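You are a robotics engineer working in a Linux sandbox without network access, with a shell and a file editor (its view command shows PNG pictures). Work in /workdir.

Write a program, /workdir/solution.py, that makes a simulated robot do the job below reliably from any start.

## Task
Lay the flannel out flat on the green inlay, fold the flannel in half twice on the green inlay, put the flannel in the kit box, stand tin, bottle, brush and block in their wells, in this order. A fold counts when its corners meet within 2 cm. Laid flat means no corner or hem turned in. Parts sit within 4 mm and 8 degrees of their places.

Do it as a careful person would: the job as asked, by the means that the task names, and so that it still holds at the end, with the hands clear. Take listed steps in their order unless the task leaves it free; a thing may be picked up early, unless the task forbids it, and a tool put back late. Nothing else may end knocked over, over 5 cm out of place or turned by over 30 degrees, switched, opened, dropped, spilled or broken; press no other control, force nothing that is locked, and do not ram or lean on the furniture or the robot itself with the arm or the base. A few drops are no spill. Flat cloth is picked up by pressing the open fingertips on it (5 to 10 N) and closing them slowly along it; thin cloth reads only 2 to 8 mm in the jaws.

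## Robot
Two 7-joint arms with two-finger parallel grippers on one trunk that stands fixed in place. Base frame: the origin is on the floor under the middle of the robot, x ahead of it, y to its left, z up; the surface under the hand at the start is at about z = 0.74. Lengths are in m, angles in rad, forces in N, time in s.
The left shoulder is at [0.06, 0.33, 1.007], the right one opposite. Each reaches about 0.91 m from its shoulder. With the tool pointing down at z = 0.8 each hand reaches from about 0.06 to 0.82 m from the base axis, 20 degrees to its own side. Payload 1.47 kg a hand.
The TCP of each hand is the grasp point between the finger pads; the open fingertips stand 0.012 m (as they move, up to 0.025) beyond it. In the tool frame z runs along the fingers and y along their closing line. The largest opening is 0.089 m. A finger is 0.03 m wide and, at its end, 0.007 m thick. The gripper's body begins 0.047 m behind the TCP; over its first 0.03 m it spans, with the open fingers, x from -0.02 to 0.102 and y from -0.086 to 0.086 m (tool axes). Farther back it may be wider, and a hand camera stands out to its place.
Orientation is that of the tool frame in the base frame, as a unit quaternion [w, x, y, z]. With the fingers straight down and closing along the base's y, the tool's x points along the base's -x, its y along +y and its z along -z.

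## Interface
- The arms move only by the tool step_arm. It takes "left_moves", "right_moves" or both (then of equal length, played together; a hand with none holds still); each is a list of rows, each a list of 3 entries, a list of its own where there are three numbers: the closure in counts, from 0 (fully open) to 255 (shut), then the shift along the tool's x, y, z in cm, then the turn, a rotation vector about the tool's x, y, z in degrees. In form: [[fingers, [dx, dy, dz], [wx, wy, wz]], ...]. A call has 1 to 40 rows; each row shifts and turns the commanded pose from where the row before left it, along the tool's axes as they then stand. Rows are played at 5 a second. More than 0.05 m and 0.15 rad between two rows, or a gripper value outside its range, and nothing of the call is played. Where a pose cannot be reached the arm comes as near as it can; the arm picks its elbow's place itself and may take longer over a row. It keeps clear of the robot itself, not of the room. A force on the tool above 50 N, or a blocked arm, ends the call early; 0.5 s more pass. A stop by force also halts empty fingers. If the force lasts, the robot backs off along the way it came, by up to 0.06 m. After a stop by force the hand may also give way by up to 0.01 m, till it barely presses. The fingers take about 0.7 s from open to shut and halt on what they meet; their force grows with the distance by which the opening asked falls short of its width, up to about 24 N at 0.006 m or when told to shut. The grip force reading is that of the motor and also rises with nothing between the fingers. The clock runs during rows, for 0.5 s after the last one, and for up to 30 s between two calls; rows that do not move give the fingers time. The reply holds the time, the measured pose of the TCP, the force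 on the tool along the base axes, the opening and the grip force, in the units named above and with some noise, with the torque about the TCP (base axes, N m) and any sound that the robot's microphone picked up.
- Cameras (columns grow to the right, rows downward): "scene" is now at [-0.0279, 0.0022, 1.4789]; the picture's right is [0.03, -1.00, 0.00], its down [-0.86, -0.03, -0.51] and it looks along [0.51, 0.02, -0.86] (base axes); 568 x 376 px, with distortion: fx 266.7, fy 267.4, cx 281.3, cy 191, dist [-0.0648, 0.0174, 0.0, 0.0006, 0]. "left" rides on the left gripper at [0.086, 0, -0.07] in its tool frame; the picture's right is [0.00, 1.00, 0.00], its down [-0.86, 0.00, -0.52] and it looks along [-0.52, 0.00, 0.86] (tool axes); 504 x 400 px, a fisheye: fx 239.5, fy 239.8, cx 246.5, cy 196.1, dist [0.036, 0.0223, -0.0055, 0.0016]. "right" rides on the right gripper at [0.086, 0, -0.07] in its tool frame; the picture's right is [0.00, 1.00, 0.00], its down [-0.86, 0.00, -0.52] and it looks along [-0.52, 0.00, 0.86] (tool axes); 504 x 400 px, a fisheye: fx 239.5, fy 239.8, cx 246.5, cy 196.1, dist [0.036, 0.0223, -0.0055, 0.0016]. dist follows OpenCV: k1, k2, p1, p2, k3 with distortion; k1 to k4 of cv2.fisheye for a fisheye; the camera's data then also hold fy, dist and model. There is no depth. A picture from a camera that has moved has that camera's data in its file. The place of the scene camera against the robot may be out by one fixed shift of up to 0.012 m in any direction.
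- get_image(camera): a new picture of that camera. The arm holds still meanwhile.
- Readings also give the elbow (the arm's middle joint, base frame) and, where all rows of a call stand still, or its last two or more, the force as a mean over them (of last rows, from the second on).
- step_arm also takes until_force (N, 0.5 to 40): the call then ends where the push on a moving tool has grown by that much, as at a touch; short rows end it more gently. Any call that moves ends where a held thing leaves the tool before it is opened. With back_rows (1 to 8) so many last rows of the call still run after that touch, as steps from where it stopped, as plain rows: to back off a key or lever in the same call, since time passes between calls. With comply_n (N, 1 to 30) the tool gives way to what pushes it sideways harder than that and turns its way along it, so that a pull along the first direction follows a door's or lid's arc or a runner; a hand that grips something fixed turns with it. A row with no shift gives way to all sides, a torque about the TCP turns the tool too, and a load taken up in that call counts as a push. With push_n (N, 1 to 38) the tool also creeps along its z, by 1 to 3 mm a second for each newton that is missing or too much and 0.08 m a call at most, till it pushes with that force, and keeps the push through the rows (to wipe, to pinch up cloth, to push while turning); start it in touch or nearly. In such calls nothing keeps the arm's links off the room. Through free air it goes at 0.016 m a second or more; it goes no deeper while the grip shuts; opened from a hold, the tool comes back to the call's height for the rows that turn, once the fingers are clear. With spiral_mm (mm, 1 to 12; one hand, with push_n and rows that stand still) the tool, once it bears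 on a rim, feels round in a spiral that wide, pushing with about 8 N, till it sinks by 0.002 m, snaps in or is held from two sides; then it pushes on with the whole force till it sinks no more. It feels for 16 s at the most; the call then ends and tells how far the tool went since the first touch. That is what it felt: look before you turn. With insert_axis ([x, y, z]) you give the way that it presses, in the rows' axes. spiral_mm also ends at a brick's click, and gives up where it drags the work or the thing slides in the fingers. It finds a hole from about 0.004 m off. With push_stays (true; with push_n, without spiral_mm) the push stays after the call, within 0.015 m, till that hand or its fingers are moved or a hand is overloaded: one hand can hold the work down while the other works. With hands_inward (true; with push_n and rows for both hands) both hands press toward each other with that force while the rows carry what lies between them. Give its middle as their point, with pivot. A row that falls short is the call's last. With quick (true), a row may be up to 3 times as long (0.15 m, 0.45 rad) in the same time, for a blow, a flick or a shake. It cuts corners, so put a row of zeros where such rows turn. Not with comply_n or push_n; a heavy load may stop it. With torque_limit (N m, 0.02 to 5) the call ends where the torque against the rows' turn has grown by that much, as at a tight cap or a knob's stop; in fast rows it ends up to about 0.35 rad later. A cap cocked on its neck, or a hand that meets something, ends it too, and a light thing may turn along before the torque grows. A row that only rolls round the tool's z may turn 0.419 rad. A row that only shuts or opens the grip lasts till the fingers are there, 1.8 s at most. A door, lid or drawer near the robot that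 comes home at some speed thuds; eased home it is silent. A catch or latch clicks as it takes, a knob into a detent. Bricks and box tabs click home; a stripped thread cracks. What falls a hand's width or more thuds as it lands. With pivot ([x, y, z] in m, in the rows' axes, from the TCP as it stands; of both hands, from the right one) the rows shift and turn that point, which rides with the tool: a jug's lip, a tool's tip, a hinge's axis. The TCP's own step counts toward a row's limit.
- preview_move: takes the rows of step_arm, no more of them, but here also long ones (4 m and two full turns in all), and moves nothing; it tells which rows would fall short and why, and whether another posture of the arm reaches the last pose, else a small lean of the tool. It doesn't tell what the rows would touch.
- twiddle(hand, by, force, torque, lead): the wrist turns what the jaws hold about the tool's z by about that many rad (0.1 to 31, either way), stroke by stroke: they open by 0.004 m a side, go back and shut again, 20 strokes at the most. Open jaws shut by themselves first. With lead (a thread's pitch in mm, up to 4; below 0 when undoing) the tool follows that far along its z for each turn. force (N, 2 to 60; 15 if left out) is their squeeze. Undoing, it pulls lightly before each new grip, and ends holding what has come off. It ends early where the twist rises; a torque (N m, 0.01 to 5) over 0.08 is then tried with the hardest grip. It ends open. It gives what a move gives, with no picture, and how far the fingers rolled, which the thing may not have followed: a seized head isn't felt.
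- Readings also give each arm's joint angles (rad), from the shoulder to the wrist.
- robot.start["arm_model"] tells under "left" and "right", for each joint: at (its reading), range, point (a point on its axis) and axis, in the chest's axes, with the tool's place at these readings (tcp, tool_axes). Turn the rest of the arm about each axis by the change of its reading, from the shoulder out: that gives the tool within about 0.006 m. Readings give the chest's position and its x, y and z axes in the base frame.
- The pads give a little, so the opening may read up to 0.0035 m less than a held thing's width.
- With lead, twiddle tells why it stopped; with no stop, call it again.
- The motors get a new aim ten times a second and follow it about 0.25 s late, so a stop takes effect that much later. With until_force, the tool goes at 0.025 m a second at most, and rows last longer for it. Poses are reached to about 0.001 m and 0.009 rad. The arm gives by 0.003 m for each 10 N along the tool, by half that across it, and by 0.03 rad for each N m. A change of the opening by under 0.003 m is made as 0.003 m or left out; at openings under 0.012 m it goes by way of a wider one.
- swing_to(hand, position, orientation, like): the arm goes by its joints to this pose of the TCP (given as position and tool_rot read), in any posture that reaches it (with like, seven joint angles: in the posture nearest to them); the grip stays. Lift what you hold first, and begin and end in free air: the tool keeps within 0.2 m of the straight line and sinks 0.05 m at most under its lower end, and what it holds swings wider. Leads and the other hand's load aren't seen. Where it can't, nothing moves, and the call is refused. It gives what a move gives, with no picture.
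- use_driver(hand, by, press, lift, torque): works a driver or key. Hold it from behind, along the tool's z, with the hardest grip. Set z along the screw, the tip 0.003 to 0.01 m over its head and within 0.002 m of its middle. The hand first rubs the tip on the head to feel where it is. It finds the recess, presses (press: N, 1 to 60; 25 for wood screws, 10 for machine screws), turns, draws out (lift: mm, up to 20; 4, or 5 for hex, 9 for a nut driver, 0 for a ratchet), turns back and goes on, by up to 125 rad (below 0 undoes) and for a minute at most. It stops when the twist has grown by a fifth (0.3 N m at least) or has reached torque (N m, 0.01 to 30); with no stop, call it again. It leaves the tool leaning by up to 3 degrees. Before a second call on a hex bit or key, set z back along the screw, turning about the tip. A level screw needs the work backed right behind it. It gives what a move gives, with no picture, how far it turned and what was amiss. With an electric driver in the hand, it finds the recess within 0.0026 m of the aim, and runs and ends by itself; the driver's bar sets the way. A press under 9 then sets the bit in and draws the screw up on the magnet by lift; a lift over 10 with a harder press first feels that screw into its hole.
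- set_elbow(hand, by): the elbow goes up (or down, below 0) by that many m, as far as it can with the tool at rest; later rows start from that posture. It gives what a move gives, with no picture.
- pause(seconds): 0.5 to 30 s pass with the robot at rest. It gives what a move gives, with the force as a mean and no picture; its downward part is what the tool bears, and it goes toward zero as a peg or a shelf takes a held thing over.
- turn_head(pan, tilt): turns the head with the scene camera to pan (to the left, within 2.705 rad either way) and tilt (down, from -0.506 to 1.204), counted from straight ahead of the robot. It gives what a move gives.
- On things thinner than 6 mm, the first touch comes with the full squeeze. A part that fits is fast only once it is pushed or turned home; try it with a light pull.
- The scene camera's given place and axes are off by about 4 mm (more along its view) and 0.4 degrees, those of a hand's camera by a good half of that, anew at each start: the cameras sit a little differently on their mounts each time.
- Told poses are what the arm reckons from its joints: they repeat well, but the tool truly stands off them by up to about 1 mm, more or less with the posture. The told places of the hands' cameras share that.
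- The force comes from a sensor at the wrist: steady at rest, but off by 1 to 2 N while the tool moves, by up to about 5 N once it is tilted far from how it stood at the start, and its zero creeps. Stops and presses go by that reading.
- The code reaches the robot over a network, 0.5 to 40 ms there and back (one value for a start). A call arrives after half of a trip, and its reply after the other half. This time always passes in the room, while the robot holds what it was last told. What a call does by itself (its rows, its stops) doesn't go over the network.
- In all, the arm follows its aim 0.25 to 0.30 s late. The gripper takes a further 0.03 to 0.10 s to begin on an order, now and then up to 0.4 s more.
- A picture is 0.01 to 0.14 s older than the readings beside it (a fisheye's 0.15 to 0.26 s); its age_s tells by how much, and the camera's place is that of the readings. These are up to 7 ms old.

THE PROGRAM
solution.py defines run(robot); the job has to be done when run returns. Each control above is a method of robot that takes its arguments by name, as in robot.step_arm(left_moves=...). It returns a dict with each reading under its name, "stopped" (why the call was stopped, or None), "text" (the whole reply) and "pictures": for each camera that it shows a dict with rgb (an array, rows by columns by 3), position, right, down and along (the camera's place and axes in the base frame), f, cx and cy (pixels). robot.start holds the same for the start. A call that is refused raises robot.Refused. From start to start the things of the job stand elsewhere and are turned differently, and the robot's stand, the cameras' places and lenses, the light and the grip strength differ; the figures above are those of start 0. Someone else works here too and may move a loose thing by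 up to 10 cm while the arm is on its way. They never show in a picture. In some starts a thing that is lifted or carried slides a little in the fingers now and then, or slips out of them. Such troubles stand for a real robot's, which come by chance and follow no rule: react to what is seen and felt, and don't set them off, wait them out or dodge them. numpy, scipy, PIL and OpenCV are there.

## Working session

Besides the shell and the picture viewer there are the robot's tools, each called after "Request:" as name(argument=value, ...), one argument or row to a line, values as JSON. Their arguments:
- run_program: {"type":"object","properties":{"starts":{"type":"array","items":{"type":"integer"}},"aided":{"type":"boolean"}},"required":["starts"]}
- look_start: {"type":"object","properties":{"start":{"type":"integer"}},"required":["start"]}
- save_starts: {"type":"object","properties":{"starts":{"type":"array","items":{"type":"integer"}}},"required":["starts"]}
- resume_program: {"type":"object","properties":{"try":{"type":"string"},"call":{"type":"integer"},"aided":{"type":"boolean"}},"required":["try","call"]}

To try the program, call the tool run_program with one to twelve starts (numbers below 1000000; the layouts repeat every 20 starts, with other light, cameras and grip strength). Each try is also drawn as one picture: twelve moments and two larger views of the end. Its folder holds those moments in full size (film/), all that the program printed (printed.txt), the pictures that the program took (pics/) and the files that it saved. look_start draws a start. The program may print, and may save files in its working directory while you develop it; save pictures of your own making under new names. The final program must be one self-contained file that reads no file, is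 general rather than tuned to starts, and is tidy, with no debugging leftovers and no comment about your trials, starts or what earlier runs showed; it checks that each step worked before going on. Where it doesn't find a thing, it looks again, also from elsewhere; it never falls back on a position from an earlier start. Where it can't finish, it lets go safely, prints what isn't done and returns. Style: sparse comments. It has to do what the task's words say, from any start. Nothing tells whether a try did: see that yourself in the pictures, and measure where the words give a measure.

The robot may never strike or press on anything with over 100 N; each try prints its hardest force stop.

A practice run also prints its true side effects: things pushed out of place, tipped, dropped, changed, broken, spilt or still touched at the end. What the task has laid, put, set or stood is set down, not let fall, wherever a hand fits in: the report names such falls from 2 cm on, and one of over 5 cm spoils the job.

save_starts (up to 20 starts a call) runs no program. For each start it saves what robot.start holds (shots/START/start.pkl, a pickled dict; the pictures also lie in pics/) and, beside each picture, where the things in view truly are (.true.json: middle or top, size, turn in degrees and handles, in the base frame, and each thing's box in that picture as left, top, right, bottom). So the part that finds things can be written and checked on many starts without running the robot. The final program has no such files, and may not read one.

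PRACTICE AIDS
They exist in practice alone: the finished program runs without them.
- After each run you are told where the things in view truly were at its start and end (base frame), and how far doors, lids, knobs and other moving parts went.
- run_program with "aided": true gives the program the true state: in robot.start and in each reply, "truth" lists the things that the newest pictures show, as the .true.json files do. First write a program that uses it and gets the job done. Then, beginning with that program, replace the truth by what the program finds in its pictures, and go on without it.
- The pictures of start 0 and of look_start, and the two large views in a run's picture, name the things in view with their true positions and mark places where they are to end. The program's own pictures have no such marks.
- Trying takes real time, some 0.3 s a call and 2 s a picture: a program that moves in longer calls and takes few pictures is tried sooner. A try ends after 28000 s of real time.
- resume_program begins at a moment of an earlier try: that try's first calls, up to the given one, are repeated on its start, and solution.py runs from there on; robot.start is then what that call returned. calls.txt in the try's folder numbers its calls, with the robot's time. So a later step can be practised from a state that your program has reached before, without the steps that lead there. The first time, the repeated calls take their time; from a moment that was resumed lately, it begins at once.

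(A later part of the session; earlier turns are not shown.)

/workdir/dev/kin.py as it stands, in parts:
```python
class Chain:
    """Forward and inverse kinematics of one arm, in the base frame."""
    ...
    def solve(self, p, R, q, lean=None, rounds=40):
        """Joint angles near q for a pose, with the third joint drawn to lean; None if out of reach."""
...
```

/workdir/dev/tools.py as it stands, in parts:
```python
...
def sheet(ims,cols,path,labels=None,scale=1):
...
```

Request:
run_program(
  starts=[0,2,4,5],
  aided=true,
)

```text
start 0: the program ran to its end; ended at 27 s after 15 calls; force stops 0; side effects: none; picture: runs/003_start0/film.png
truly, at the start (base frame, m): flannel middle [0.469, 0.105, 0.756], its own corners [[0.581, 0.131, 0.741], [0.478, 0.104, 0.74], [0.302, 0.063, 0.741], [0.522, 0.137, 0.749]], 26% lying open; green inlay top [0.47, 0.1, 0.74], turned -90.0 degrees; kit box top [0.343, -0.265, 0.746], turned -109.0 degrees; kit box middle [0.374, -0.276, 0.755], turned -109.0 degrees; polish tin middle [0.623, -0.325, 0.763], turned 105.0 degrees; cleaner bottle middle [0.623, -0.41, 0.751], turned -173.0 degrees; round brush middle [0.633, -0.209, 0.773], turned 112.0 degrees; buffing block middle [0.606, -0.16, 0.776], turned -126.0 degrees; small goods board middle [0.614, -0.243, 0.743], turned -82.0 degrees
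truly, at the end (base frame, m): flannel middle [0.469, 0.105, 0.756], its own corners [[0.581, 0.131, 0.741], [0.478, 0.104, 0.74], [0.302, 0.063, 0.741], [0.522, 0.137, 0.749]], 26% lying open; green inlay top [0.47, 0.1, 0.74], turned -90.0 degrees; kit box top [0.343, -0.265, 0.746], turned -109.0 degrees; kit box middle [0.374, -0.276, 0.755], turned -109.0 degrees; polish tin middle [0.623, -0.325, 0.763], turned 105.0 degrees; cleaner bottle middle [0.623, -0.41, 0.751], turned -173.0 degrees; round brush middle [0.633, -0.209, 0.773], turned 112.0 degrees; buffing block middle [0.606, -0.16, 0.776], turned -126.0 degrees; small goods board middle [0.614, -0.243, 0.743], turned -82.0 degrees
1 -0.09  0.99 -1.06] got [ 0.2   0.04  0.16  1.91 -0.09  0.99 -1.06] err [-0.6  0.4 -0.4]
12 step_arm t=24.1 real 2.5 None []
   left pred [ 0.03  0.15  0.13  2.09 -0.09  0.65 -2.12] got [ 0.05  0.15  0.11  2.09 -0.08  0.66 -2.13] err [ 0.6 -0.   0.4]
   right pred [ 0.1   0.01  0.07  2.13  0.13  0.95 -1.47] got [ 0.1   0.01  0.07  2.13  0.13  0.94 -1.46] err [ 0.   0.1 -0.9]
{'stopped': None, 'text': 'left hand would fall short: row 2 (row 2: joint 2, 7 at its end (1 is at the shoulder); short by 0.037 m and 0.0 rad; another posture of the arm reaches the last pose)', 'left hand would fall short': 'row 2 (row 2: joint 2, 7 at its end (1 is at the shoulder); short by 0.037 m and 0.0 rad; another posture of the arm reaches the last pose)', 'truth': [{'name': 'flannel', 'centre': [0.469, 0.105, 0.756], 'corners': [[0.334, 0.135, 0.751], [0.302, 0.063, 0.741], [0.567, 0.068, 0.785], [0.599, 0.119, 0.752]], 'top_z': 0.788, 'own_corners': [[0.581, 0.131, 0.741], [0.478, 0.104, 0.74], [0.302, 0.063, 0.741], [0.522, 0.137, 0.749]], 'lies_open': 0.26}, {'name': 'green inlay', 'top':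 [0.47, 0.1, 0.74], 'size': [0.5, 0.48], 'yaw': -90.0}, {'name': 'kit box', 'top': [0.343, -0.265, 0.746], 'size': [0.2, 0.194], 'yaw': -109.0}, {'name': 'kit box', 'centre': [0.374, -0.276, 0.755], 'size': [0.212, 0.272, 0.03], 'yaw': -109.0, 'tilt': 0, 'foot_top_z': [0.74, 0.77]}, {'name': 'polish tin', 'centre': [0.623, -0.325, 0.763], 'size': [0.045, 0.045, 0.034], 'yaw': 105.0, 'tilt': 0, 'foot_top_z': [0.746, 0.78]}, {'name': 'cleaner bottle', 'centre': [0.623, -0.41, 0.751], 'size': [0.022, 0.022, 0.072], 'yaw': -173.0, 'tilt': 90, 'foot_top_z': [0.738, 0.763]}, {'name': 'round brush', 'centre': [0.633, -0.209, 0.773], 'size': [0.034, 0.034, 0.054], 'yaw': 112.0, 'tilt': 0, 'foot_top_z': [0.746, 0.8]}, {'name': 'buffing block', 'centre': [0.606, -0.16, 0.776], 'size': [0.025, 0.025, 0.06], 'yaw': -126.0, 'tilt': 0, 'foot_top_z': [0.746, 0.806]}, {'name': 'small goods board', 'centre': [0.614, -0.243, 0.743], 'size': [0.25, 0.064, 0.006], 'yaw': -82.0, 'tilt': 0, 'foot_top_z': [0.74, 0.746]}], 'pictures': {}}
13 set_elbow t=26.0 real 1.8 None []
    left [0.5997, 0.2485, 0.917] [0.114, -0.386, 0.914, -0.052] F [0.7, 0.1, -0.2] w 0.0887 ff 0.0 [-1.086, 0.616, 1.41, 2.033, -0.876, 0.911, -1.599]
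14 set_elbow t=27.4 real 1.1 None []
    left [0.5995, 0.2491, 0.9171] [0.113, -0.386, 0.914, -0.051] F [0.4, -0.4, 0.1] w 0.0887 ff 0.0 [-0.709, 0.234, 0.902, 2.082, -0.342, 0.689, -1.944]

start 2: the program ran to its end; ended at 28 s after 15 calls; force stops 0; side effects: none; picture: runs/003_start2/film.png
truly, at the start (base frame, m): flannel middle [0.479, -0.01, 0.754], its own corners [[0.618, -0.016, 0.742], [0.493, -0.021, 0.741], [0.353, -0.102, 0.741], [0.458, 0.07, 0.741]], 28% lying open; green inlay top [0.52, 0.05, 0.74], turned -90.0 degrees; kit box top [0.391, -0.314, 0.746], turned -89.0 degrees; kit box middle [0.424, -0.314, 0.755], turned -89.0 degrees; polish tin middle [0.621, -0.355, 0.763], turned -112.0 degrees; cleaner bottle middle [0.616, -0.471, 0.751], turned -3.0 degrees; round brush middle [0.646, -0.253, 0.773], turned -109.0 degrees; buffing block middle [0.586, -0.203, 0.767], turned 92.0 degrees; small goods board middle [0.64, -0.31, 0.743], turned -90.0 degrees
truly, at the end (base frame, m): flannel middle [0.479, -0.01, 0.754], its own corners [[0.618, -0.016, 0.742], [0.493, -0.021, 0.741], [0.353, -0.102, 0.741], [0.458, 0.07, 0.741]], 28% lying open; green inlay top [0.52, 0.05, 0.74], turned -90.0 degrees; kit box top [0.391, -0.314, 0.746], turned -89.0 degrees; kit box middle [0.424, -0.314, 0.755], turned -89.0 degrees; polish tin middle [0.621, -0.355, 0.763], turned -112.0 degrees; cleaner bottle middle [0.616, -0.471, 0.751], turned -3.0 degrees; round brush middle [0.646, -0.253, 0.773], turned -109.0 degrees; buffing block middle [0.586, -0.203, 0.767], turned 92.0 degrees; small goods board middle [0.64, -0.31, 0.743], turned -90.0 degrees; purple t-shirt middle [0.513, 0.63, 0.772], its own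 corners (two of the hem, then the upper outer ends) [[0.434, 0.625, 0.741], [0.506, 0.634, 0.741], [0.562, 0.531, 0.741], [0.458, 0.706, 0.741]], the middle of its top edge [0.597, 0.607, 0.745], 20% lying open
 0.94 -1.47] err [ 0.   0.5 -0.3]
{'stopped': None, 'text': 'left hand would fall short: row 2 (row 2: joint 2, 7 at its end (1 is at the shoulder); short by 0.036 m and 0.0 rad; another posture of the arm reaches the last pose)', 'left hand would fall short': 'row 2 (row 2: joint 2, 7 at its end (1 is at the shoulder); short by 0.036 m and 0.0 rad; another posture of the arm reaches the last pose)', 'truth': [{'name': 'flannel', 'centre': [0.479, -0.01, 0.754], 'corners': [[0.322, -0.023, 0.749], [0.353, -0.102, 0.741], [0.598, -0.061, 0.762], [0.618, -0.016, 0.742]], 'top_z': 0.779, 'own_corners': [[0.618, -0.016, 0.742], [0.493, -0.021, 0.741], [0.353, -0.102, 0.741], [0.458, 0.07, 0.741]], 'lies_open': 0.28}, {'name': 'green inlay', 'top': [0.52, 0.05, 0.74], 'size': [0.5, 0.48], 'yaw': -90.0}, {'name': 'kit box', 'top': [0.391, -0.314, 0.746], 'size': [0.2, 0.194], 'yaw': -89.0}, {'name': 'kit box', 'centre': [0.424, -0.314, 0.755], 'size': [0.212, 0.272, 0.03], 'yaw': -89.0, 'tilt': 0, 'foot_top_z': [0.74, 0.77]}, {'name': 'polish tin', 'centre': [0.621, -0.355, 0.763], 'size': [0.045, 0.045, 0.034], 'yaw': -112.0, 'tilt': 0, 'foot_top_z': [0.746, 0.78]}, {'name': 'cleaner bottle', 'centre': [0.616, -0.471, 0.751], 'size': [0.022, 0.022, 0.072], 'yaw': -3.0, 'tilt': 90, 'foot_top_z': [0.736, 0.766]}, {'name': 'round brush', 'centre': [0.646, -0.253, 0.773], 'size': [0.034, 0.034, 0.054], 'yaw': -109.0, 'tilt': 0, 'foot_top_z': [0.746, 0.8]}, {'name': 'buffing block', 'centre': [0.586, -0.203, 0.767], 'size': [0.025, 0.025, 0.06], 'yaw': 92.0, 'tilt': 55, 'foot_top_z':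 [0.739, 0.794]}, {'name': 'small goods board', 'centre': [0.64, -0.31, 0.743], 'size': [0.25, 0.064, 0.006], 'yaw': -90.0, 'tilt': 0, 'foot_top_z': [0.74, 0.746]}, {'name': 'purple t-shirt', 'centre': [0.513, 0.63, 0.772], 'corners': [[0.412, 0.68, 0.744], [0.56, 0.512, 0.748], [0.612, 0.585, 0.742], [0.442, 0.729, 0.744]], 'top_z': 0.851, 'own_corners': [[0.434, 0.625, 0.741], [0.506, 0.634, 0.741], [0.562, 0.531, 0.741], [0.458, 0.706, 0.741]], 'lies_open': 0.2, 'neck': [0.597, 0.607, 0.745]}], 'pictures': {}}
13 set_elbow t=27.0 real 1.7 None []
    left [0.5988, 0.2497, 0.9161] [0.113, -0.386, 0.914, -0.048] F [0.0, 0.0, -0.5] w 0.0887 ff 0.0 [-1.084, 0.614, 1.408, 2.032, -0.876, 0.918, -1.599]
14 set_elbow t=28.4 real 1.2 None []
    left [0.5982, 0.2497, 0.9162] [0.112, -0.386, 0.914, -0.048] F [-0.1, -0.4, -0.1] w 0.0887 ff 0.0 [-0.688, 0.227, 0.88, 2.084, -0.337, 0.693, -1.946]

start 4: the program ran to its end; ended at 31 s after 15 calls; force stops 0; side effects: none; picture: runs/003_start4/film.png
truly, at the start (base frame, m): flannel middle [0.395, 0.075, 0.756], its own corners [[0.509, 0.09, 0.752], [0.406, 0.073, 0.74], [0.253, 0.061, 0.741], [0.433, 0.121, 0.747]], 27% lying open; green inlay top [0.47, 0.1, 0.74], turned -90.0 degrees; kit box top [0.363, -0.247, 0.746], turned 176.0 degrees; kit box middle [0.361, -0.28, 0.755], turned 176.0 degrees; polish tin middle [0.542, -0.3, 0.76], turned -94.0 degrees; cleaner bottle middle [0.544, -0.203, 0.776], turned 0.0 degrees; round brush middle [0.667, -0.386, 0.757], turned -93.0 degrees; buffing block middle [0.65, -0.088, 0.752], turned 164.0 degrees; small goods board middle [0.59, -0.26, 0.743], turned -90.0 degrees
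truly, at the end (base frame, m): flannel middle [0.395, 0.075, 0.756], its own corners [[0.509, 0.09, 0.752], [0.406, 0.073, 0.74], [0.253, 0.061, 0.741], [0.433, 0.121, 0.747]], 27% lying open; green inlay top [0.47, 0.1, 0.74], turned -90.0 degrees; kit box top [0.363, -0.247, 0.746], turned 176.0 degrees; kit box middle [0.361, -0.28, 0.755], turned 176.0 degrees; polish tin middle [0.542, -0.3, 0.76], turned -94.0 degrees; cleaner bottle middle [0.544, -0.203, 0.776], turned 0.0 degrees; round brush middle [0.667, -0.386, 0.757], turned -93.0 degrees; buffing block middle [0.65, -0.088, 0.752], turned 164.0 degrees; small goods board middle [0.59, -0.26, 0.743], turned -90.0 degrees
.04  0.15  1.91 -0.09  0.99 -1.06] got [ 0.2   0.05  0.16  1.9  -0.09  1.   -1.05] err [-0.   0.3 -0.2]
12 step_arm t=27.4 real 3.0 None []
   left pred [ 0.04  0.15  0.12  2.1  -0.08  0.65 -2.12] got [ 0.06  0.14  0.1   2.1  -0.09  0.65 -2.12] err [-0.6  0.1 -0.4]
   right pred [ 0.1   0.01  0.07  2.13  0.13  0.95 -1.47] got [ 0.1   0.02  0.07  2.13  0.13  0.96 -1.47] err [ 0.2 -0.1 -0.9]
{'stopped': None, 'text': 'left hand would fall short: row 2 (row 2: joint 2, 7 at its end (1 is at the shoulder); short by 0.038 m and 0.0 rad; another posture of the arm reaches the last pose)', 'left hand would fall short': 'row 2 (row 2: joint 2, 7 at its end (1 is at the shoulder); short by 0.038 m and 0.0 rad; another posture of the arm reaches the last pose)', 'truth': [{'name': 'flannel', 'centre': [0.395, 0.075, 0.756], 'corners': [[0.246, 0.044, 0.752], [0.503, 0.019, 0.753], [0.509, 0.09, 0.752], [0.259, 0.123, 0.76]], 'top_z': 0.789, 'own_corners': [[0.509, 0.09, 0.752], [0.406, 0.073, 0.74], [0.253, 0.061, 0.741], [0.433, 0.121, 0.747]], 'lies_open': 0.27}, {'name': 'green inlay', 'top':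 [0.47, 0.1, 0.74], 'size': [0.5, 0.48], 'yaw': -90.0}, {'name': 'kit box', 'top': [0.363, -0.247, 0.746], 'size': [0.2, 0.194], 'yaw': 176.0}, {'name': 'kit box', 'centre': [0.361, -0.28, 0.755], 'size': [0.212, 0.272, 0.03], 'yaw': 176.0, 'tilt': 0, 'foot_top_z': [0.74, 0.77]}, {'name': 'polish tin', 'centre': [0.542, -0.3, 0.76], 'size': [0.045, 0.045, 0.034], 'yaw': -94.0, 'tilt': 10, 'foot_top_z': [0.739, 0.781]}, {'name': 'cleaner bottle', 'centre': [0.544, -0.203, 0.776], 'size': [0.022, 0.022, 0.072], 'yaw': 0.0, 'tilt': 0, 'foot_top_z': [0.74, 0.812]}, {'name': 'round brush', 'centre': [0.667, -0.386, 0.757], 'size': [0.034, 0.034, 0.054], 'yaw': -93.0, 'tilt': 90, 'foot_top_z': [0.737, 0.776]}, {'name': 'buffing block', 'centre': [0.65, -0.088, 0.752], 'size': [0.025, 0.025, 0.06], 'yaw': 164.0, 'tilt': 90, 'foot_top_z': [0.74, 0.765]}, {'name': 'small goods board', 'centre': [0.59, -0.26, 0.743], 'size': [0.25, 0.064, 0.006], 'yaw': -90.0, 'tilt': 0, 'foot_top_z': [0.74, 0.746]}], 'pictures': {}}
13 set_elbow t=29.3 real 1.7 None []
    left [0.5979, 0.2483, 0.9167] [0.116, -0.383, 0.915, -0.05] F [0.1, -0.7, 0.4] w 0.0887 ff 0.1 [-1.091, 0.616, 1.419, 2.04, -0.883, 0.913, -1.597]
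14 set_elbow t=30.6 real 1.1 None []
    left [0.5982, 0.2491, 0.9159] [0.115, -0.384, 0.915, -0.049] F [0.1, -0.5, 0.5] w 0.0887 ff 0.1 [-0.66, 0.218, 0.85, 2.089, -0.321, 0.682, -1.96]

start 5: the program ran to its end; ended at 31 s after 15 calls; force stops 0; side effects: none; picture: runs/003_start5/film.png
truly, at the start (base frame, m): flannel middle [0.578, -0.015, 0.757], its own corners [[0.679, 0.05, 0.741], [0.576, 0.007, 0.741], [0.438, -0.137, 0.741], [0.609, 0.041, 0.742]], 30% lying open; green inlay top [0.57, 0.05, 0.74], turned -90.0 degrees; kit box top [0.436, -0.372, 0.746], turned -89.0 degrees; kit box middle [0.469, -0.371, 0.755], turned -89.0 degrees; polish tin middle [0.704, -0.337, 0.763], turned 31.0 degrees; cleaner bottle middle [0.629, -0.424, 0.766], turned 43.0 degrees; round brush middle [0.716, -0.267, 0.773], turned 93.0 degrees; buffing block middle [0.612, -0.218, 0.752], turned -102.0 degrees; small goods board middle [0.696, -0.318, 0.743], turned -93.0 degrees
truly, at the end (base frame, m): flannel middle [0.578, -0.015, 0.757], its own corners [[0.679, 0.05, 0.741], [0.576, 0.007, 0.741], [0.438, -0.137, 0.741], [0.609, 0.041, 0.742]], 30% lying open; green inlay top [0.57, 0.05, 0.74], turned -90.0 degrees; kit box top [0.436, -0.372, 0.746], turned -89.0 degrees; kit box middle [0.469, -0.371, 0.755], turned -89.0 degrees; polish tin middle [0.704, -0.337, 0.763], turned 31.0 degrees; cleaner bottle middle [0.629, -0.424, 0.766], turned 43.0 degrees; round brush middle [0.716, -0.267, 0.773], turned 93.0 degrees; buffing block middle [0.612, -0.218, 0.752], turned -102.0 degrees; small goods board middle [0.696, -0.318, 0.743], turned -93.0 degrees; purple t-shirt middle [0.563, 0.629, 0.772], its own corners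 (two of the hem, then the upper outer ends) [[0.484, 0.625, 0.741], [0.556, 0.633, 0.741], [0.612, 0.531, 0.741], [0.508, 0.706, 0.741]], the middle of its top edge [0.647, 0.607, 0.745], 20% lying open
3  0.13  0.95 -1.47] err [-0.8  0.6 -0.5]
{'stopped': None, 'text': 'left hand would fall short: row 2 (row 2: joint 2, 7 at its end (1 is at the shoulder); short by 0.038 m and 0.0 rad; another posture of the arm reaches the last pose)', 'left hand would fall short': 'row 2 (row 2: joint 2, 7 at its end (1 is at the shoulder); short by 0.038 m and 0.0 rad; another posture of the arm reaches the last pose)', 'truth': [{'name': 'flannel', 'centre': [0.578, -0.015, 0.757], 'corners': [[0.435, -0.046, 0.742], [0.438, -0.137, 0.741], [0.686, -0.003, 0.771], [0.7, 0.043, 0.75]], 'top_z': 0.794, 'own_corners': [[0.679, 0.05, 0.741], [0.576, 0.007, 0.741], [0.438, -0.137, 0.741], [0.609, 0.041, 0.742]], 'lies_open': 0.3}, {'name': 'green inlay', 'top': [0.57, 0.05, 0.74], 'size': [0.5, 0.48], 'yaw': -90.0}, {'name': 'kit box', 'top': [0.436, -0.372, 0.746], 'size': [0.2, 0.194], 'yaw': -89.0}, {'name': 'kit box', 'centre': [0.469, -0.371, 0.755], 'size': [0.212, 0.272, 0.03], 'yaw': -89.0, 'tilt': 0, 'foot_top_z': [0.74, 0.77]}, {'name': 'polish tin', 'centre': [0.704, -0.337, 0.763], 'size': [0.045, 0.045, 0.034], 'yaw': 31.0, 'tilt': 0, 'foot_top_z': [0.746, 0.78]}, {'name': 'cleaner bottle', 'centre': [0.629, -0.424, 0.766], 'size': [0.022, 0.022, 0.072], 'yaw': 43.0, 'tilt': 60, 'foot_top_z': [0.736, 0.797]}, {'name': 'round brush', 'centre': [0.716, -0.267, 0.773], 'size': [0.034, 0.034, 0.054], 'yaw': 93.0, 'tilt': 0, 'foot_top_z': [0.746, 0.8]}, {'name': 'buffing block', 'centre': [0.612, -0.218, 0.752], 'size': [0.025, 0.025, 0.06], 'yaw': -102.0, 'tilt': 90, 'foot_top_z':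 [0.74, 0.765]}, {'name': 'small goods board', 'centre': [0.696, -0.318, 0.743], 'size': [0.25, 0.064, 0.006], 'yaw': -93.0, 'tilt': 0, 'foot_top_z': [0.74, 0.746]}, {'name': 'purple t-shirt', 'centre': [0.563, 0.629, 0.772], 'corners': [[0.462, 0.68, 0.744], [0.61, 0.512, 0.748], [0.662, 0.585, 0.742], [0.492, 0.729, 0.744]], 'top_z': 0.851, 'own_corners': [[0.484, 0.625, 0.741], [0.556, 0.633, 0.741], [0.612, 0.531, 0.741], [0.508, 0.706, 0.741]], 'lies_open': 0.2, 'neck': [0.647, 0.607, 0.745]}], 'pictures': {}}
13 set_elbow t=29.9 real 1.6 None []
    left [0.598, 0.2487, 0.915] [0.112, -0.386, 0.915, -0.048] F [0.5, 1.0, -0.4] w 0.0888 ff 0.1 [-1.087, 0.628, 1.419, 2.033, -0.888, 0.925, -1.593]
14 set_elbow t=31.3 real 1.9 None []
    left [0.5982, 0.2486, 0.9166] [0.112, -0.385, 0.915, -0.048] F [-0.3, -0.3, -0.4] w 0.0888 ff 0.0 [-0.719, 0.237, 0.916, 2.08, -0.351, 0.698, -1.939]
```

```bash
cd /workdir; ls -la --time-style=full-iso runs; cat runs/*3_start0/printed.txt | cut -c1-250
```

```text
total 28
drwxr-xr-x 7 agent agent 4096 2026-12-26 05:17:14.822951390 +0000 .
drwxr-xr-x 7 agent agent 4096 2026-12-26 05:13:06.210942303 +0000 ..
drwxr-xr-x 4 agent agent 4096 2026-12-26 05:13:49.602943889 +0000 002_start0
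drwxr-xr-x 4 agent agent 4096 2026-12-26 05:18:00.978953077 +0000 003_start0
drwxr-xr-x 4 agent agent 4096 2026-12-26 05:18:01.206953085 +0000 003_start2
drwxr-xr-x 4 agent agent 4096 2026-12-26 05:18:02.370953128 +0000 003_start4
drwxr-xr-x 4 agent agent 4096 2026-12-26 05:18:04.006953188 +0000 003_start5
1 swing_to t=1.9 real 2.7 None []
  want [ 0.077 -0.269  0.     2.283  0.     1.128 -1.495]
    left [0.4496, 0.3003, 0.9801] [0.001, 0.708, -0.707, -0.001] F [0.3, -0.2, -0.2] w 0.0887 ff 0.0 [0.105, -0.267, -0.026, 2.279, -0.007, 1.133, -1.485]
, tilt: [0.03, 1.037]
2 swing_to t=4.0 real 2.8 None []
  want [ 0.322 -0.202 -0.     2.219  0.     1.125 -1.249]
    right [0.4501, -0.2004, 0.9793] [-0.001, 0.707, 0.707, 0.001] F [0.1, 0.0, 0.1] w 0.0887 ff 0.2 [0.323, -0.201, -0.003, 2.22, 0.0, 1.124, -1.251]
, tilt: [0.03, 1.037]
3 step_arm t=5.7 real 2.3 None []
   left pred [-0.03 -0.06 -0.07  2.31 -0.11  1.01 -0.99] got [-0.04 -0.06 -0.07  2.31 -0.11  1.01 -0.99] err [0.6 0.1 0.3]
   right pred [ 0.27  0.09 -0.05  1.96  0.19  1.   -0.96] got [ 0.27  0.09 -0.05  1.96  0.18  1.01 -0.95] err [ 0.4 -0.1  0.7]
4 step_arm t=7.7 real 3.2 None []
   left pred [ 0.08 -0.36 -0.01  2.53 -0.31  1.04 -1.48] got [ 0.08 -0.36 -0.01  2.53 -0.31  1.03 -1.48] err [ 0.1  0.2 -0.5]
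   right pred [ 0.29 -0.13 -0.04  2.05  0.13  1.54 -1.16] got [ 0.28 -0.13 -0.03  2.05  0.13  1.53 -1.17] err [-0.5 -0.1 -0.2]
5 step_arm t=9.4 real 2.1 None []
   left pred [ 0.12 -0.04 -0.13  2.23 -0.12  0.55 -1.97] got [ 0.13 -0.04 -0.14  2.24 -0.13  0.55 -1.96] err [ 0.3 -1.   0.5]
   right pred [ 0.26  0.11 -0.05  1.84  0.02  1.5  -1.79] got [ 0.26  0.11 -0.04  1.83  0.02  1.51 -1.79] err [ 0.4 -0.2 -0.1]
6 step_arm t=11.4 real 2.5 None []
   left pred [ 0.16 -0.92 -0.24  2.82  0.05  1.12 -2.35] got [ 0.15 -0.93 -0.24  2.83  0.06  1.12 -2.36] err [-0.4  1.7  0.1]
   right pred [ 0.29  0.06 -0.04  1.78  0.04  1.47 -1.43] got [ 0.29  0.06 -0.04  1.79  0.04  1.46 -1.44] err [-0.7  1.2 -0.3]
7 step_arm t=13.9 real 3.7 None []
   left pred [-0.3  -0.83  0.31  2.67 -0.04  1.14 -1.28] got [-0.3  -0.83  0.32  2.66 -0.03  1.14 -1.29] err [-0.5 -0.   0. ]
   right pred [ 0.27 -0.38 -0.14  2.25  0.2   1.35 -2.01] got [ 0.28 -0.38 -0.14  2.26  0.2   1.35 -2.  ] err [-0.6  0.6 -0.4]
8 step_arm t=15.5 real 2.1 None []
   left pred [-0.12 -0.43  0.29  2.39  0.41  1.25 -1.34] got [-0.11 -0.43  0.28  2.39  0.41  1.25 -1.34] err [-0.4 -0.3  0.4]
   right pred [ 0.34 -0.35  0.24  2.27 -0.17  1.18 -1.6 ] got [ 0.34 -0.35  0.23  2.26 -0.17  1.18 -1.6 ] err [0.4 0.1 1.1]
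9 step_arm t=18.0 real 3.1 None []
   left pred [-0.14  0.05  0.11  2.    0.35  1.01 -2.59] got [-0.12  0.06  0.09  2.    0.36  1.01 -2.59] err [ 0.8  0.7 -1.2]
   right pred [ 0.22  0.03  0.17  2.03  0.04  0.81 -0.95] got [ 0.22  0.03  0.17  2.03  0.03  0.81 -0.95] err [ 0.5 -1.4 -1.7]
10 step_arm t=19.4 real 2.4 None []
   left pred [ 0.1   0.17  0.21  1.68 -0.16  1.4  -1.84] got [ 0.1   0.16  0.21  1.68 -0.16  1.4  -1.84] err [-0.7 -0.2 -0.5]
   right pred [ 0.19  0.1   0.11  1.98 -0.18  1.14 -0.68] got [ 0.19  0.1   0.11  1.98 -0.18  1.15 -0.68] err [-0.   0.4  1.8]
11 step_arm t=21.5 real 2.0 None []
   left pred [-0.1  -0.66  0.02  2.7   0.14  1.14 -1.45] got [-0.12 -0.66  0.03  2.7   0.15  1.14 -1.46] err [-0.1  0.1 -0.1]
   right pred [ 0.2   0.04  0.16  1.91 -0.09  0.99 -1.06] got [ 0.2   0.04  0.16  1.91 -0.09  0.99 -1.06] err [-0.6  0.4 -0.4]
12 step_arm t=24.1 real 2.5 None []
   left pred [ 0.03  0.15  0.13  2.09 -0.09  0.65 -2.12] got [ 0.05  0.15  0.11  2.09 -0.08  0.66 -2.13] err [ 0.6 -0.   0.4]
   right pred [ 0.1   0.01  0.07  2.13  0.13  0.95 -1.47] got [ 0.1   0.01  0.07  2.13  0.13  0.94 -1.46] err [ 0.   0.1 -0.9]
{'stopped': None, 'text': 'left hand would fall short: row 2 (row 2: joint 2, 7 at its end (1 is at the shoulder); short by 0.037 m and 0.0 rad; another posture of the arm reaches the last pose)', 'left hand would fall short': 'row 2 (row 2: joint 2,
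13 set_elbow t=26.0 real 1.8 None []
    left [0.5997, 0.2485, 0.917] [0.114, -0.386, 0.914, -0.052] F [0.7, 0.1, -0.2] w 0.0887 ff 0.0 [-1.086, 0.616, 1.41, 2.033, -0.876, 0.911, -1.599]
14 set_elbow t=27.4 real 1.1 None []
    left [0.5995, 0.2491, 0.9171] [0.113, -0.386, 0.914, -0.051] F [0.4, -0.4, 0.1] w 0.0887 ff 0.0 [-0.709, 0.234, 0.902, 2.082, -0.342, 0.689, -1.944]
```

```bash
cd /workdir; cat > dev/base.py <<'EOF'
import time, pickle
import numpy as np, cv2
from scipy.spatial.transform import Rotation as Rot
LOG=open('log.txt','w')
def log(*a): print(*a,file=LOG,flush=True)
def Rz(a): return Rot.from_euler('z',a,degrees=True).as_matrix()
def Ry(a): return Rot.from_euler('y',a,degrees=True).as_matrix()
def Rx(a): return Rot.from_euler('x',a,degrees=True).as_matrix()
def tool(head=0,pitch=0,roll=0):
    "head: azimuth of the tool x (camera side); pitch>0: fingers tip toward camera side (camera goes up)"
    return Rz(head)@np.diag([1.,-1,-1])@Ry(pitch)@Rx(roll)
def counts(w): return float(np.interp(w,[0,0.0056,0.0121,0.0187,0.0328,0.0468,0.068,0.0887],[255,240,220,200,160,120,60,0]))
class B:
    def __init__(s,robot):
        s.r=robot; s.last=st=robot.start; s.n=0; s.tr=st.get('truth')
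        s.g={h:(255 if st[h+'_finger_force']>5 else counts(st[h+'_gripper_width'])) for h in ('left','right')} if 'left_position' in st else None
        s.ch={h:Chain(st['arm_model'][h],np.array(st['chest position']),st['chest axes']) for h in ('left','right')}
    def pose(s,h):
        q=s.last[h+'_tool_rot']
        return np.array(s.last[h+'_position'],float),Rot.from_quat([q[1],q[2],q[3],q[0]]).as_matrix()
    def rows(s,h,path):
        p,R=s.pose(h); out=[]
        for q,S,g in path:
            out.append([int(round(g)),(R.T@(q-p)*100).tolist(),Rot.from_matrix(R.T@S).as_rotvec(degrees=True).tolist()])
            p,R=q,S
        return out
    def call(s,name,**k):
        t=time.time(); r=getattr(s.r,name)(**k); 
        if 'left_position' in r: s.last=r
        if r.get('truth'): s.tr=r['truth']
        s.n+=1
        log(s.n,name,'t=%s'%r.get('t'),'real %.1f'%(time.time()-t),r.get('stopped') or '',[l for l in r['text'].split('head pan')[-1].split('\n')[1:]] or '')
        return r
    def go(s,step=0.04,turn=0.13,hold=0,nmin=1,**k):
        tg={h:k.pop(h) for h in ('left','right') if h in k}
        n=nmin;P={}
        for h,(q,S,*g) in tg.items():
            p,R=s.pose(h); q=p if q is None else np.array(q,float); S=R if S is None else S
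            w=Rot.from_matrix(R.T@S).as_rotvec()
            n=max(n,int(np.ceil(np.linalg.norm(q-p)/step)),int(np.ceil(np.linalg.norm(w)/turn)))
            P[h]=(p,R,q,w,s.g[h],g[0] if g else s.g[h])
        rows={}
        for h,(p,R,q,w,g0,g1) in P.items():
            path=[(p+(q-p)*u,R@Rot.from_rotvec(w*u).as_matrix(),g0+(g1-g0)*u) for u in list(np.arange(1,n+1)/n)+[1]*hold]
            rows[h]=s.rows(h,path); s.g[h]=g1
        for i in range(0,n+hold,40):
            r=s.call('step_arm',**{h+'_moves':v[i:i+40] for h,v in rows.items()},**k)
            if r['stopped']: break
        return r
    def path(s,step=0.04,turn=0.13,hold=0,**k):
        "waypoint lists per hand, of equal length"
        tg={h:k.pop(h) for h in ('left','right') if h in k}
        cur={h:s.pose(h) for h in tg}; paths={h:[] for h in tg}
        for i in range(len(next(iter(tg.values())))):
            n=1;seg={}
            for h in tg:
                p,R=cur[h]; q,S=tg[h][i][:2]; q=p if q is None else np.array(q,float); S=R if S is None else S
                w=Rot.from_matrix(R.T@S).as_rotvec(); seg[h]=(p,R,q,w); cur[h]=(q,S)
                n=max(n,int(np.ceil(np.linalg.norm(q-p)/step)),int(np.ceil(np.linalg.norm(w)/turn)))
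            for h,(p,R,q,w) in seg.items():
                if len(tg[h][i])>2: s.g[h]=tg[h][i][2]
                paths[h]+=[(p+(q-p)*u,R@Rot.from_rotvec(w*u).as_matrix(),s.g[h]) for u in np.arange(1,n+1)/n]
        rows={h:s.rows(h,v+[v[-1]]*hold) for h,v in paths.items()}
        for i in range(0,len(next(iter(rows.values()))),40):
            r=s.call('step_arm',**{h+'_moves':v[i:i+40] for h,v in rows.items()},**k)
            if r['stopped']: break
        return r
    def swing(s,h,p,R,lean=0):
        c=s.ch[h]; p=np.array(p,float)
        az=np.arctan2(p[1]-c.point[0][1],p[0]-c.point[0][0])
        q0=np.array([az*c.axis[0][2],0.2,0,1.9,0,1.0,0])
        q=c.solve(p,R,q0,lean)
        if q is None: log('no ik',p); q=q0
        q[6]=(q[6]+np.pi)%(2*np.pi)-np.pi
        x,y,z,w=Rot.from_matrix(R).as_quat()
        return s.call('swing_to',hand=h,position=p.tolist(),orientation=[w,x,y,z],like=q.tolist())
    def show(s,h):
        l=s.last; log('   ',h,l[h+'_position'],'F',l[h+'_force'],'w',l[h+'_gripper_width'],'ff',l[h+'_finger_force'],np.round(l[h+'_joint angles'],2))
    def pic(s,cam,name=None):
        r=s.call('get_image',camera=cam); p=r['pictures'][cam]
        if name: pickle.dump({'pic':p,'truth':r.get('truth'),'last':{k:v for k,v in s.last.items() if k!='pictures'}},open('p%03d_%s.pkl'%(s.n,name),'wb'))
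        return p
    def truth(s,name):
        for x in s.tr or []:
            if x['name']==name: return x
    def cloth(s):
        f=s.truth('flannel'); log('    cloth',f and (f['own_corners'],f['lies_open'],f['top_z'])); return f and np.array(f['own_corners'])
    def pinch(s,h,w_end=255,push=7,n=8):
        p,R=s.pose(h)
        s.go(**{h:([p[0],p[1],0.745],None)},step=0.006,until_force=3); s.show(h)
        g0=s.g[h]
        rows=[[int(g0),[0,0,0],[0,0,0]]]*2+[[int(g0+(w_end-g0)*u),[0,0,0],[0,0,0]] for u in np.arange(1,n+1)/n]+[[w_end,[0,0,0],[0,0,0]]]*2
        s.call('step_arm',**{h+'_moves':rows},push_n=push); s.g[h]=w_end; s.show(h)
EOF
cat > dev/e3.py <<'EOF'
def run(robot):
    b=B(robot)
    C=b.cloth(); mid=np.array(b.truth('flannel')['centre'])
    b.swing('right',[0.45,-0.25,1.0],tool(90))
    c=C[2]; d=(mid-c)[:2]; d/=np.linalg.norm(d); az=np.degrees(np.arctan2(d[1],d[0]))
    p=np.r_[c[:2]+0.025*d,0.85]
    b.swing('left',p,tool(az))
    b.pic('left','over')
    p[2]=0.78
    b.go(left=(p,None,counts(0.035))); b.pic('left','low')
    b.pinch('left'); b.pic('left','pinched'); b.cloth()
    b.go(left=(p+[0,0,0.03],None),step=0.015); b.show('left'); b.pic('left','lift'); b.cloth()
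    b.go(left=([0.42,0.12,1.25],tool(0)),step=0.03,hold=3); b.show('left'); b.cloth()
    b.swing('right',[0.42,-0.15,1.0],tool(90,60))
    b.call('turn_head',pan=0.25,tilt=0.75)
    for hd in (0,60,120,-60,-120):
        b.go(left=(None,tool(hd)),hold=3); b.pic('scene','hang'); b.pic('right','hang'); b.cloth()
EOF
cat dev/base.py dev/kin.py dev/e3.py > solution.py
cat >> dev/tools.py <<'EOF'
def pk(pattern):
    return [(f,pickle.load(open(f,'rb'))) for f in sorted(glob.glob(pattern))]
def pksheet(pattern,cols,scale=1,path='/tmp/a.png'):
    L=pk(pattern); sheet([d['pic']['rgb'][...,::-1] for f,d in L],cols,path,[f.split('start')[-1][:-4] for f,d in L],scale)
EOF
```

```text
(no output)
```

Request:
run_program(
  starts=[0,5],
  aided=true,
)

```text
start 0: the program ran to its end; ended at 39 s after 28 calls; force stops 0; side effects: care cloth is still touched; picture: runs/004_start0/film.png
truly, at the start (base frame, m): flannel middle [0.469, 0.105, 0.756], its own corners [[0.581, 0.131, 0.741], [0.478, 0.104, 0.74], [0.302, 0.063, 0.741], [0.522, 0.137, 0.749]], 26% lying open; green inlay top [0.47, 0.1, 0.74], turned -90.0 degrees; kit box top [0.343, -0.265, 0.746], turned -109.0 degrees; kit box middle [0.374, -0.276, 0.755], turned -109.0 degrees; polish tin middle [0.623, -0.325, 0.763], turned 105.0 degrees; cleaner bottle middle [0.623, -0.41, 0.751], turned -173.0 degrees; round brush middle [0.633, -0.209, 0.773], turned 112.0 degrees; buffing block middle [0.606, -0.16, 0.776], turned -126.0 degrees; small goods board middle [0.614, -0.243, 0.743], turned -82.0 degrees
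truly, at the end (base frame, m): flannel middle [0.418, 0.11, 1.017], its own corners [[0.434, 0.041, 0.816], [0.449, 0.166, 0.958], [0.435, 0.146, 1.226], [0.475, 0.098, 0.943]], 11% lying open; green inlay top [0.47, 0.1, 0.74], turned -90.0 degrees; kit box top [0.343, -0.265, 0.746], turned -109.0 degrees; kit box middle [0.374, -0.276, 0.755], turned -109.0 degrees; round brush middle [0.633, -0.209, 0.773], turned 112.0 degrees; buffing block middle [0.606, -0.16, 0.776], turned -126.0 degrees; small goods board middle [0.614, -0.243, 0.743], turned -82.0 degrees

start 5: the program crashed; ended at 5 s after 2 calls; force stops 0; side effects: none; picture: runs/004_start5/film.png
truly, at the start (base frame, m): flannel middle [0.578, -0.015, 0.757], its own corners [[0.679, 0.05, 0.741], [0.576, 0.007, 0.741], [0.438, -0.137, 0.741], [0.609, 0.041, 0.742]], 30% lying open; green inlay top [0.57, 0.05, 0.74], turned -90.0 degrees; kit box top [0.436, -0.372, 0.746], turned -89.0 degrees; kit box middle [0.469, -0.371, 0.755], turned -89.0 degrees; polish tin middle [0.704, -0.337, 0.763], turned 31.0 degrees; cleaner bottle middle [0.629, -0.424, 0.766], turned 43.0 degrees; round brush middle [0.716, -0.267, 0.773], turned 93.0 degrees; buffing block middle [0.612, -0.218, 0.752], turned -102.0 degrees; small goods board middle [0.696, -0.318, 0.743], turned -93.0 degrees
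truly, at the end (base frame, m): flannel middle [0.578, -0.015, 0.757], its own corners [[0.679, 0.05, 0.741], [0.576, 0.007, 0.741], [0.438, -0.137, 0.741], [0.609, 0.041, 0.742]], 30% lying open; green inlay top [0.57, 0.05, 0.74], turned -90.0 degrees; kit box top [0.436, -0.372, 0.746], turned -89.0 degrees; kit box middle [0.469, -0.371, 0.755], turned -89.0 degrees; polish tin middle [0.704, -0.337, 0.763], turned 31.0 degrees; cleaner bottle middle [0.629, -0.424, 0.766], turned 43.0 degrees; round brush middle [0.716, -0.267, 0.773], turned 93.0 degrees; buffing block middle [0.612, -0.218, 0.752], turned -102.0 degrees; small goods board middle [0.696, -0.318, 0.743], turned -93.0 degrees
Traceback (most recent call last):
  File "solution.py", line 145, in run
    b.swing('left',p,tool(az))
    ~~~~~~~^^^^^^^^^^^^^^^^^^^
  File "solution.py", line 76, in swing
    return s.call('swing_to',hand=h,position=p.tolist(),orientation=[w,x,y,z],like=q.tolist())
           ~~~~~~^^^^^^^^^^^^^^^^^^^^^^^^^^^^^^^^^^^^^^^^^^^^^^^^^^^^^^^^^^^^^^^^^^^^^^^^^^^^^
  File "solution.py", line 28, in call
    t=time.time(); r=getattr(s.r,name)(**k);
                     ~~~~~~~~~~~~~~~~~^^^^^
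Refused: it found no way there; nothing moved
```

```bash
cd /workdir; cat runs/004_start0/log.txt | cut -c1-250; python3 -c "
exec(open('dev/tools.py').read())
pksheet('runs/004_start0/p*.pkl',4,0.8)"
```

```text
    cloth ([[0.581, 0.131, 0.741], [0.478, 0.104, 0.74], [0.302, 0.063, 0.741], [0.522, 0.137, 0.749]], 0.26, 0.788)
1 swing_to t=2.0 real 3.2  
2 swing_to t=6.7 real 6.3  
3 get_image t=None real 2.1  
4 step_arm t=7.8 real 2.8  
5 get_image t=None real 1.6  
6 step_arm t=9.3 real 5.7 stopped in row 4 (left hand): the force on the tool changed by as much as was asked; the commanded pose now lies on the row's line, as far along as the tool got ["stopped in row 4 (left hand): the force on the tool changed b
    left [0.3265, 0.069, 0.7659] F [0.6, -0.3, 0.8] w 0.0347 ff 0.0 [ 0.67  0.11  0.1   2.6  -0.02  0.43  1.04]
7 step_arm t=13.9 real 17.1  
    left [0.3276, 0.0686, 0.7665] F [-0.6, 0.8, 8.6] w 0.0079 ff 16.8 [ 0.67  0.11  0.1   2.6  -0.04  0.43  1.05]
8 get_image t=None real 1.6  
    cloth ([[0.581, 0.131, 0.741], [0.478, 0.104, 0.74], [0.301, 0.06, 0.743], [0.521, 0.14, 0.746]], 0.25, 0.788)
9 step_arm t=15.0 real 6.1  
    left [0.3252, 0.07, 0.8063] F [0.5, 0.1, -0.9] w 0.0023 ff 2.6 [ 0.67 -0.02  0.11  2.6  -0.    0.56  1.03]
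10 get_image t=None real 1.4  
    cloth ([[0.581, 0.131, 0.741], [0.478, 0.104, 0.74], [0.299, 0.063, 0.781], [0.518, 0.141, 0.742]], 0.25, 0.798)
11 step_arm t=19.4 real 23.0  
    left [0.4224, 0.1203, 1.2493] F [-0.1, -0.4, -0.2] w 0.0023 ff 2.8 [ 0.55 -0.   -0.02  1.2   0.    1.94  0.52]
    cloth ([[0.492, 0.14, 0.832], [0.385, 0.141, 0.968], [0.396, 0.119, 1.224], [0.461, 0.163, 0.955]], 0.11, 1.236)
12 swing_to t=21.4 real 6.5  
13 turn_head t=22.6 real 2.9  
14 step_arm t=23.9 real 3.0  
15 get_image t=None real 1.2  
16 get_image t=None real 1.5  
    cloth ([[0.494, 0.156, 0.833], [0.384, 0.136, 0.967], [0.396, 0.119, 1.224], [0.463, 0.164, 0.955]], 0.11, 1.236)
17 step_arm t=26.9 real 8.0  
18 get_image t=None real 1.1  
19 get_image t=None real 1.4  
    cloth ([[0.407, 0.194, 0.833], [0.416, 0.08, 0.967], [0.411, 0.098, 1.224], [0.403, 0.158, 0.951]], 0.11, 1.236)
20 step_arm t=29.9 real 7.9  
21 get_image t=None real 1.2  
22 get_image t=None real 1.5  
    cloth ([[0.348, 0.133, 0.817], [0.467, 0.086, 0.958], [0.436, 0.099, 1.224], [0.389, 0.09, 0.941]], 0.11, 1.236)
23 step_arm t=36.1 real 14.7  
24 get_image t=None real 1.3  
25 get_image t=None real 1.1  
    cloth ([[0.496, 0.097, 0.816], [0.394, 0.164, 0.957], [0.408, 0.143, 1.225], [0.468, 0.152, 0.942]], 0.11, 1.235)
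26 step_arm t=39.0 real 7.7  
27 get_image t=None real 1.1  
28 get_image t=None real 1.1  
    cloth ([[0.434, 0.041, 0.816], [0.449, 0.166, 0.958], [0.435, 0.146, 1.226], [0.475, 0.098, 0.943]], 0.11, 1.235)
```

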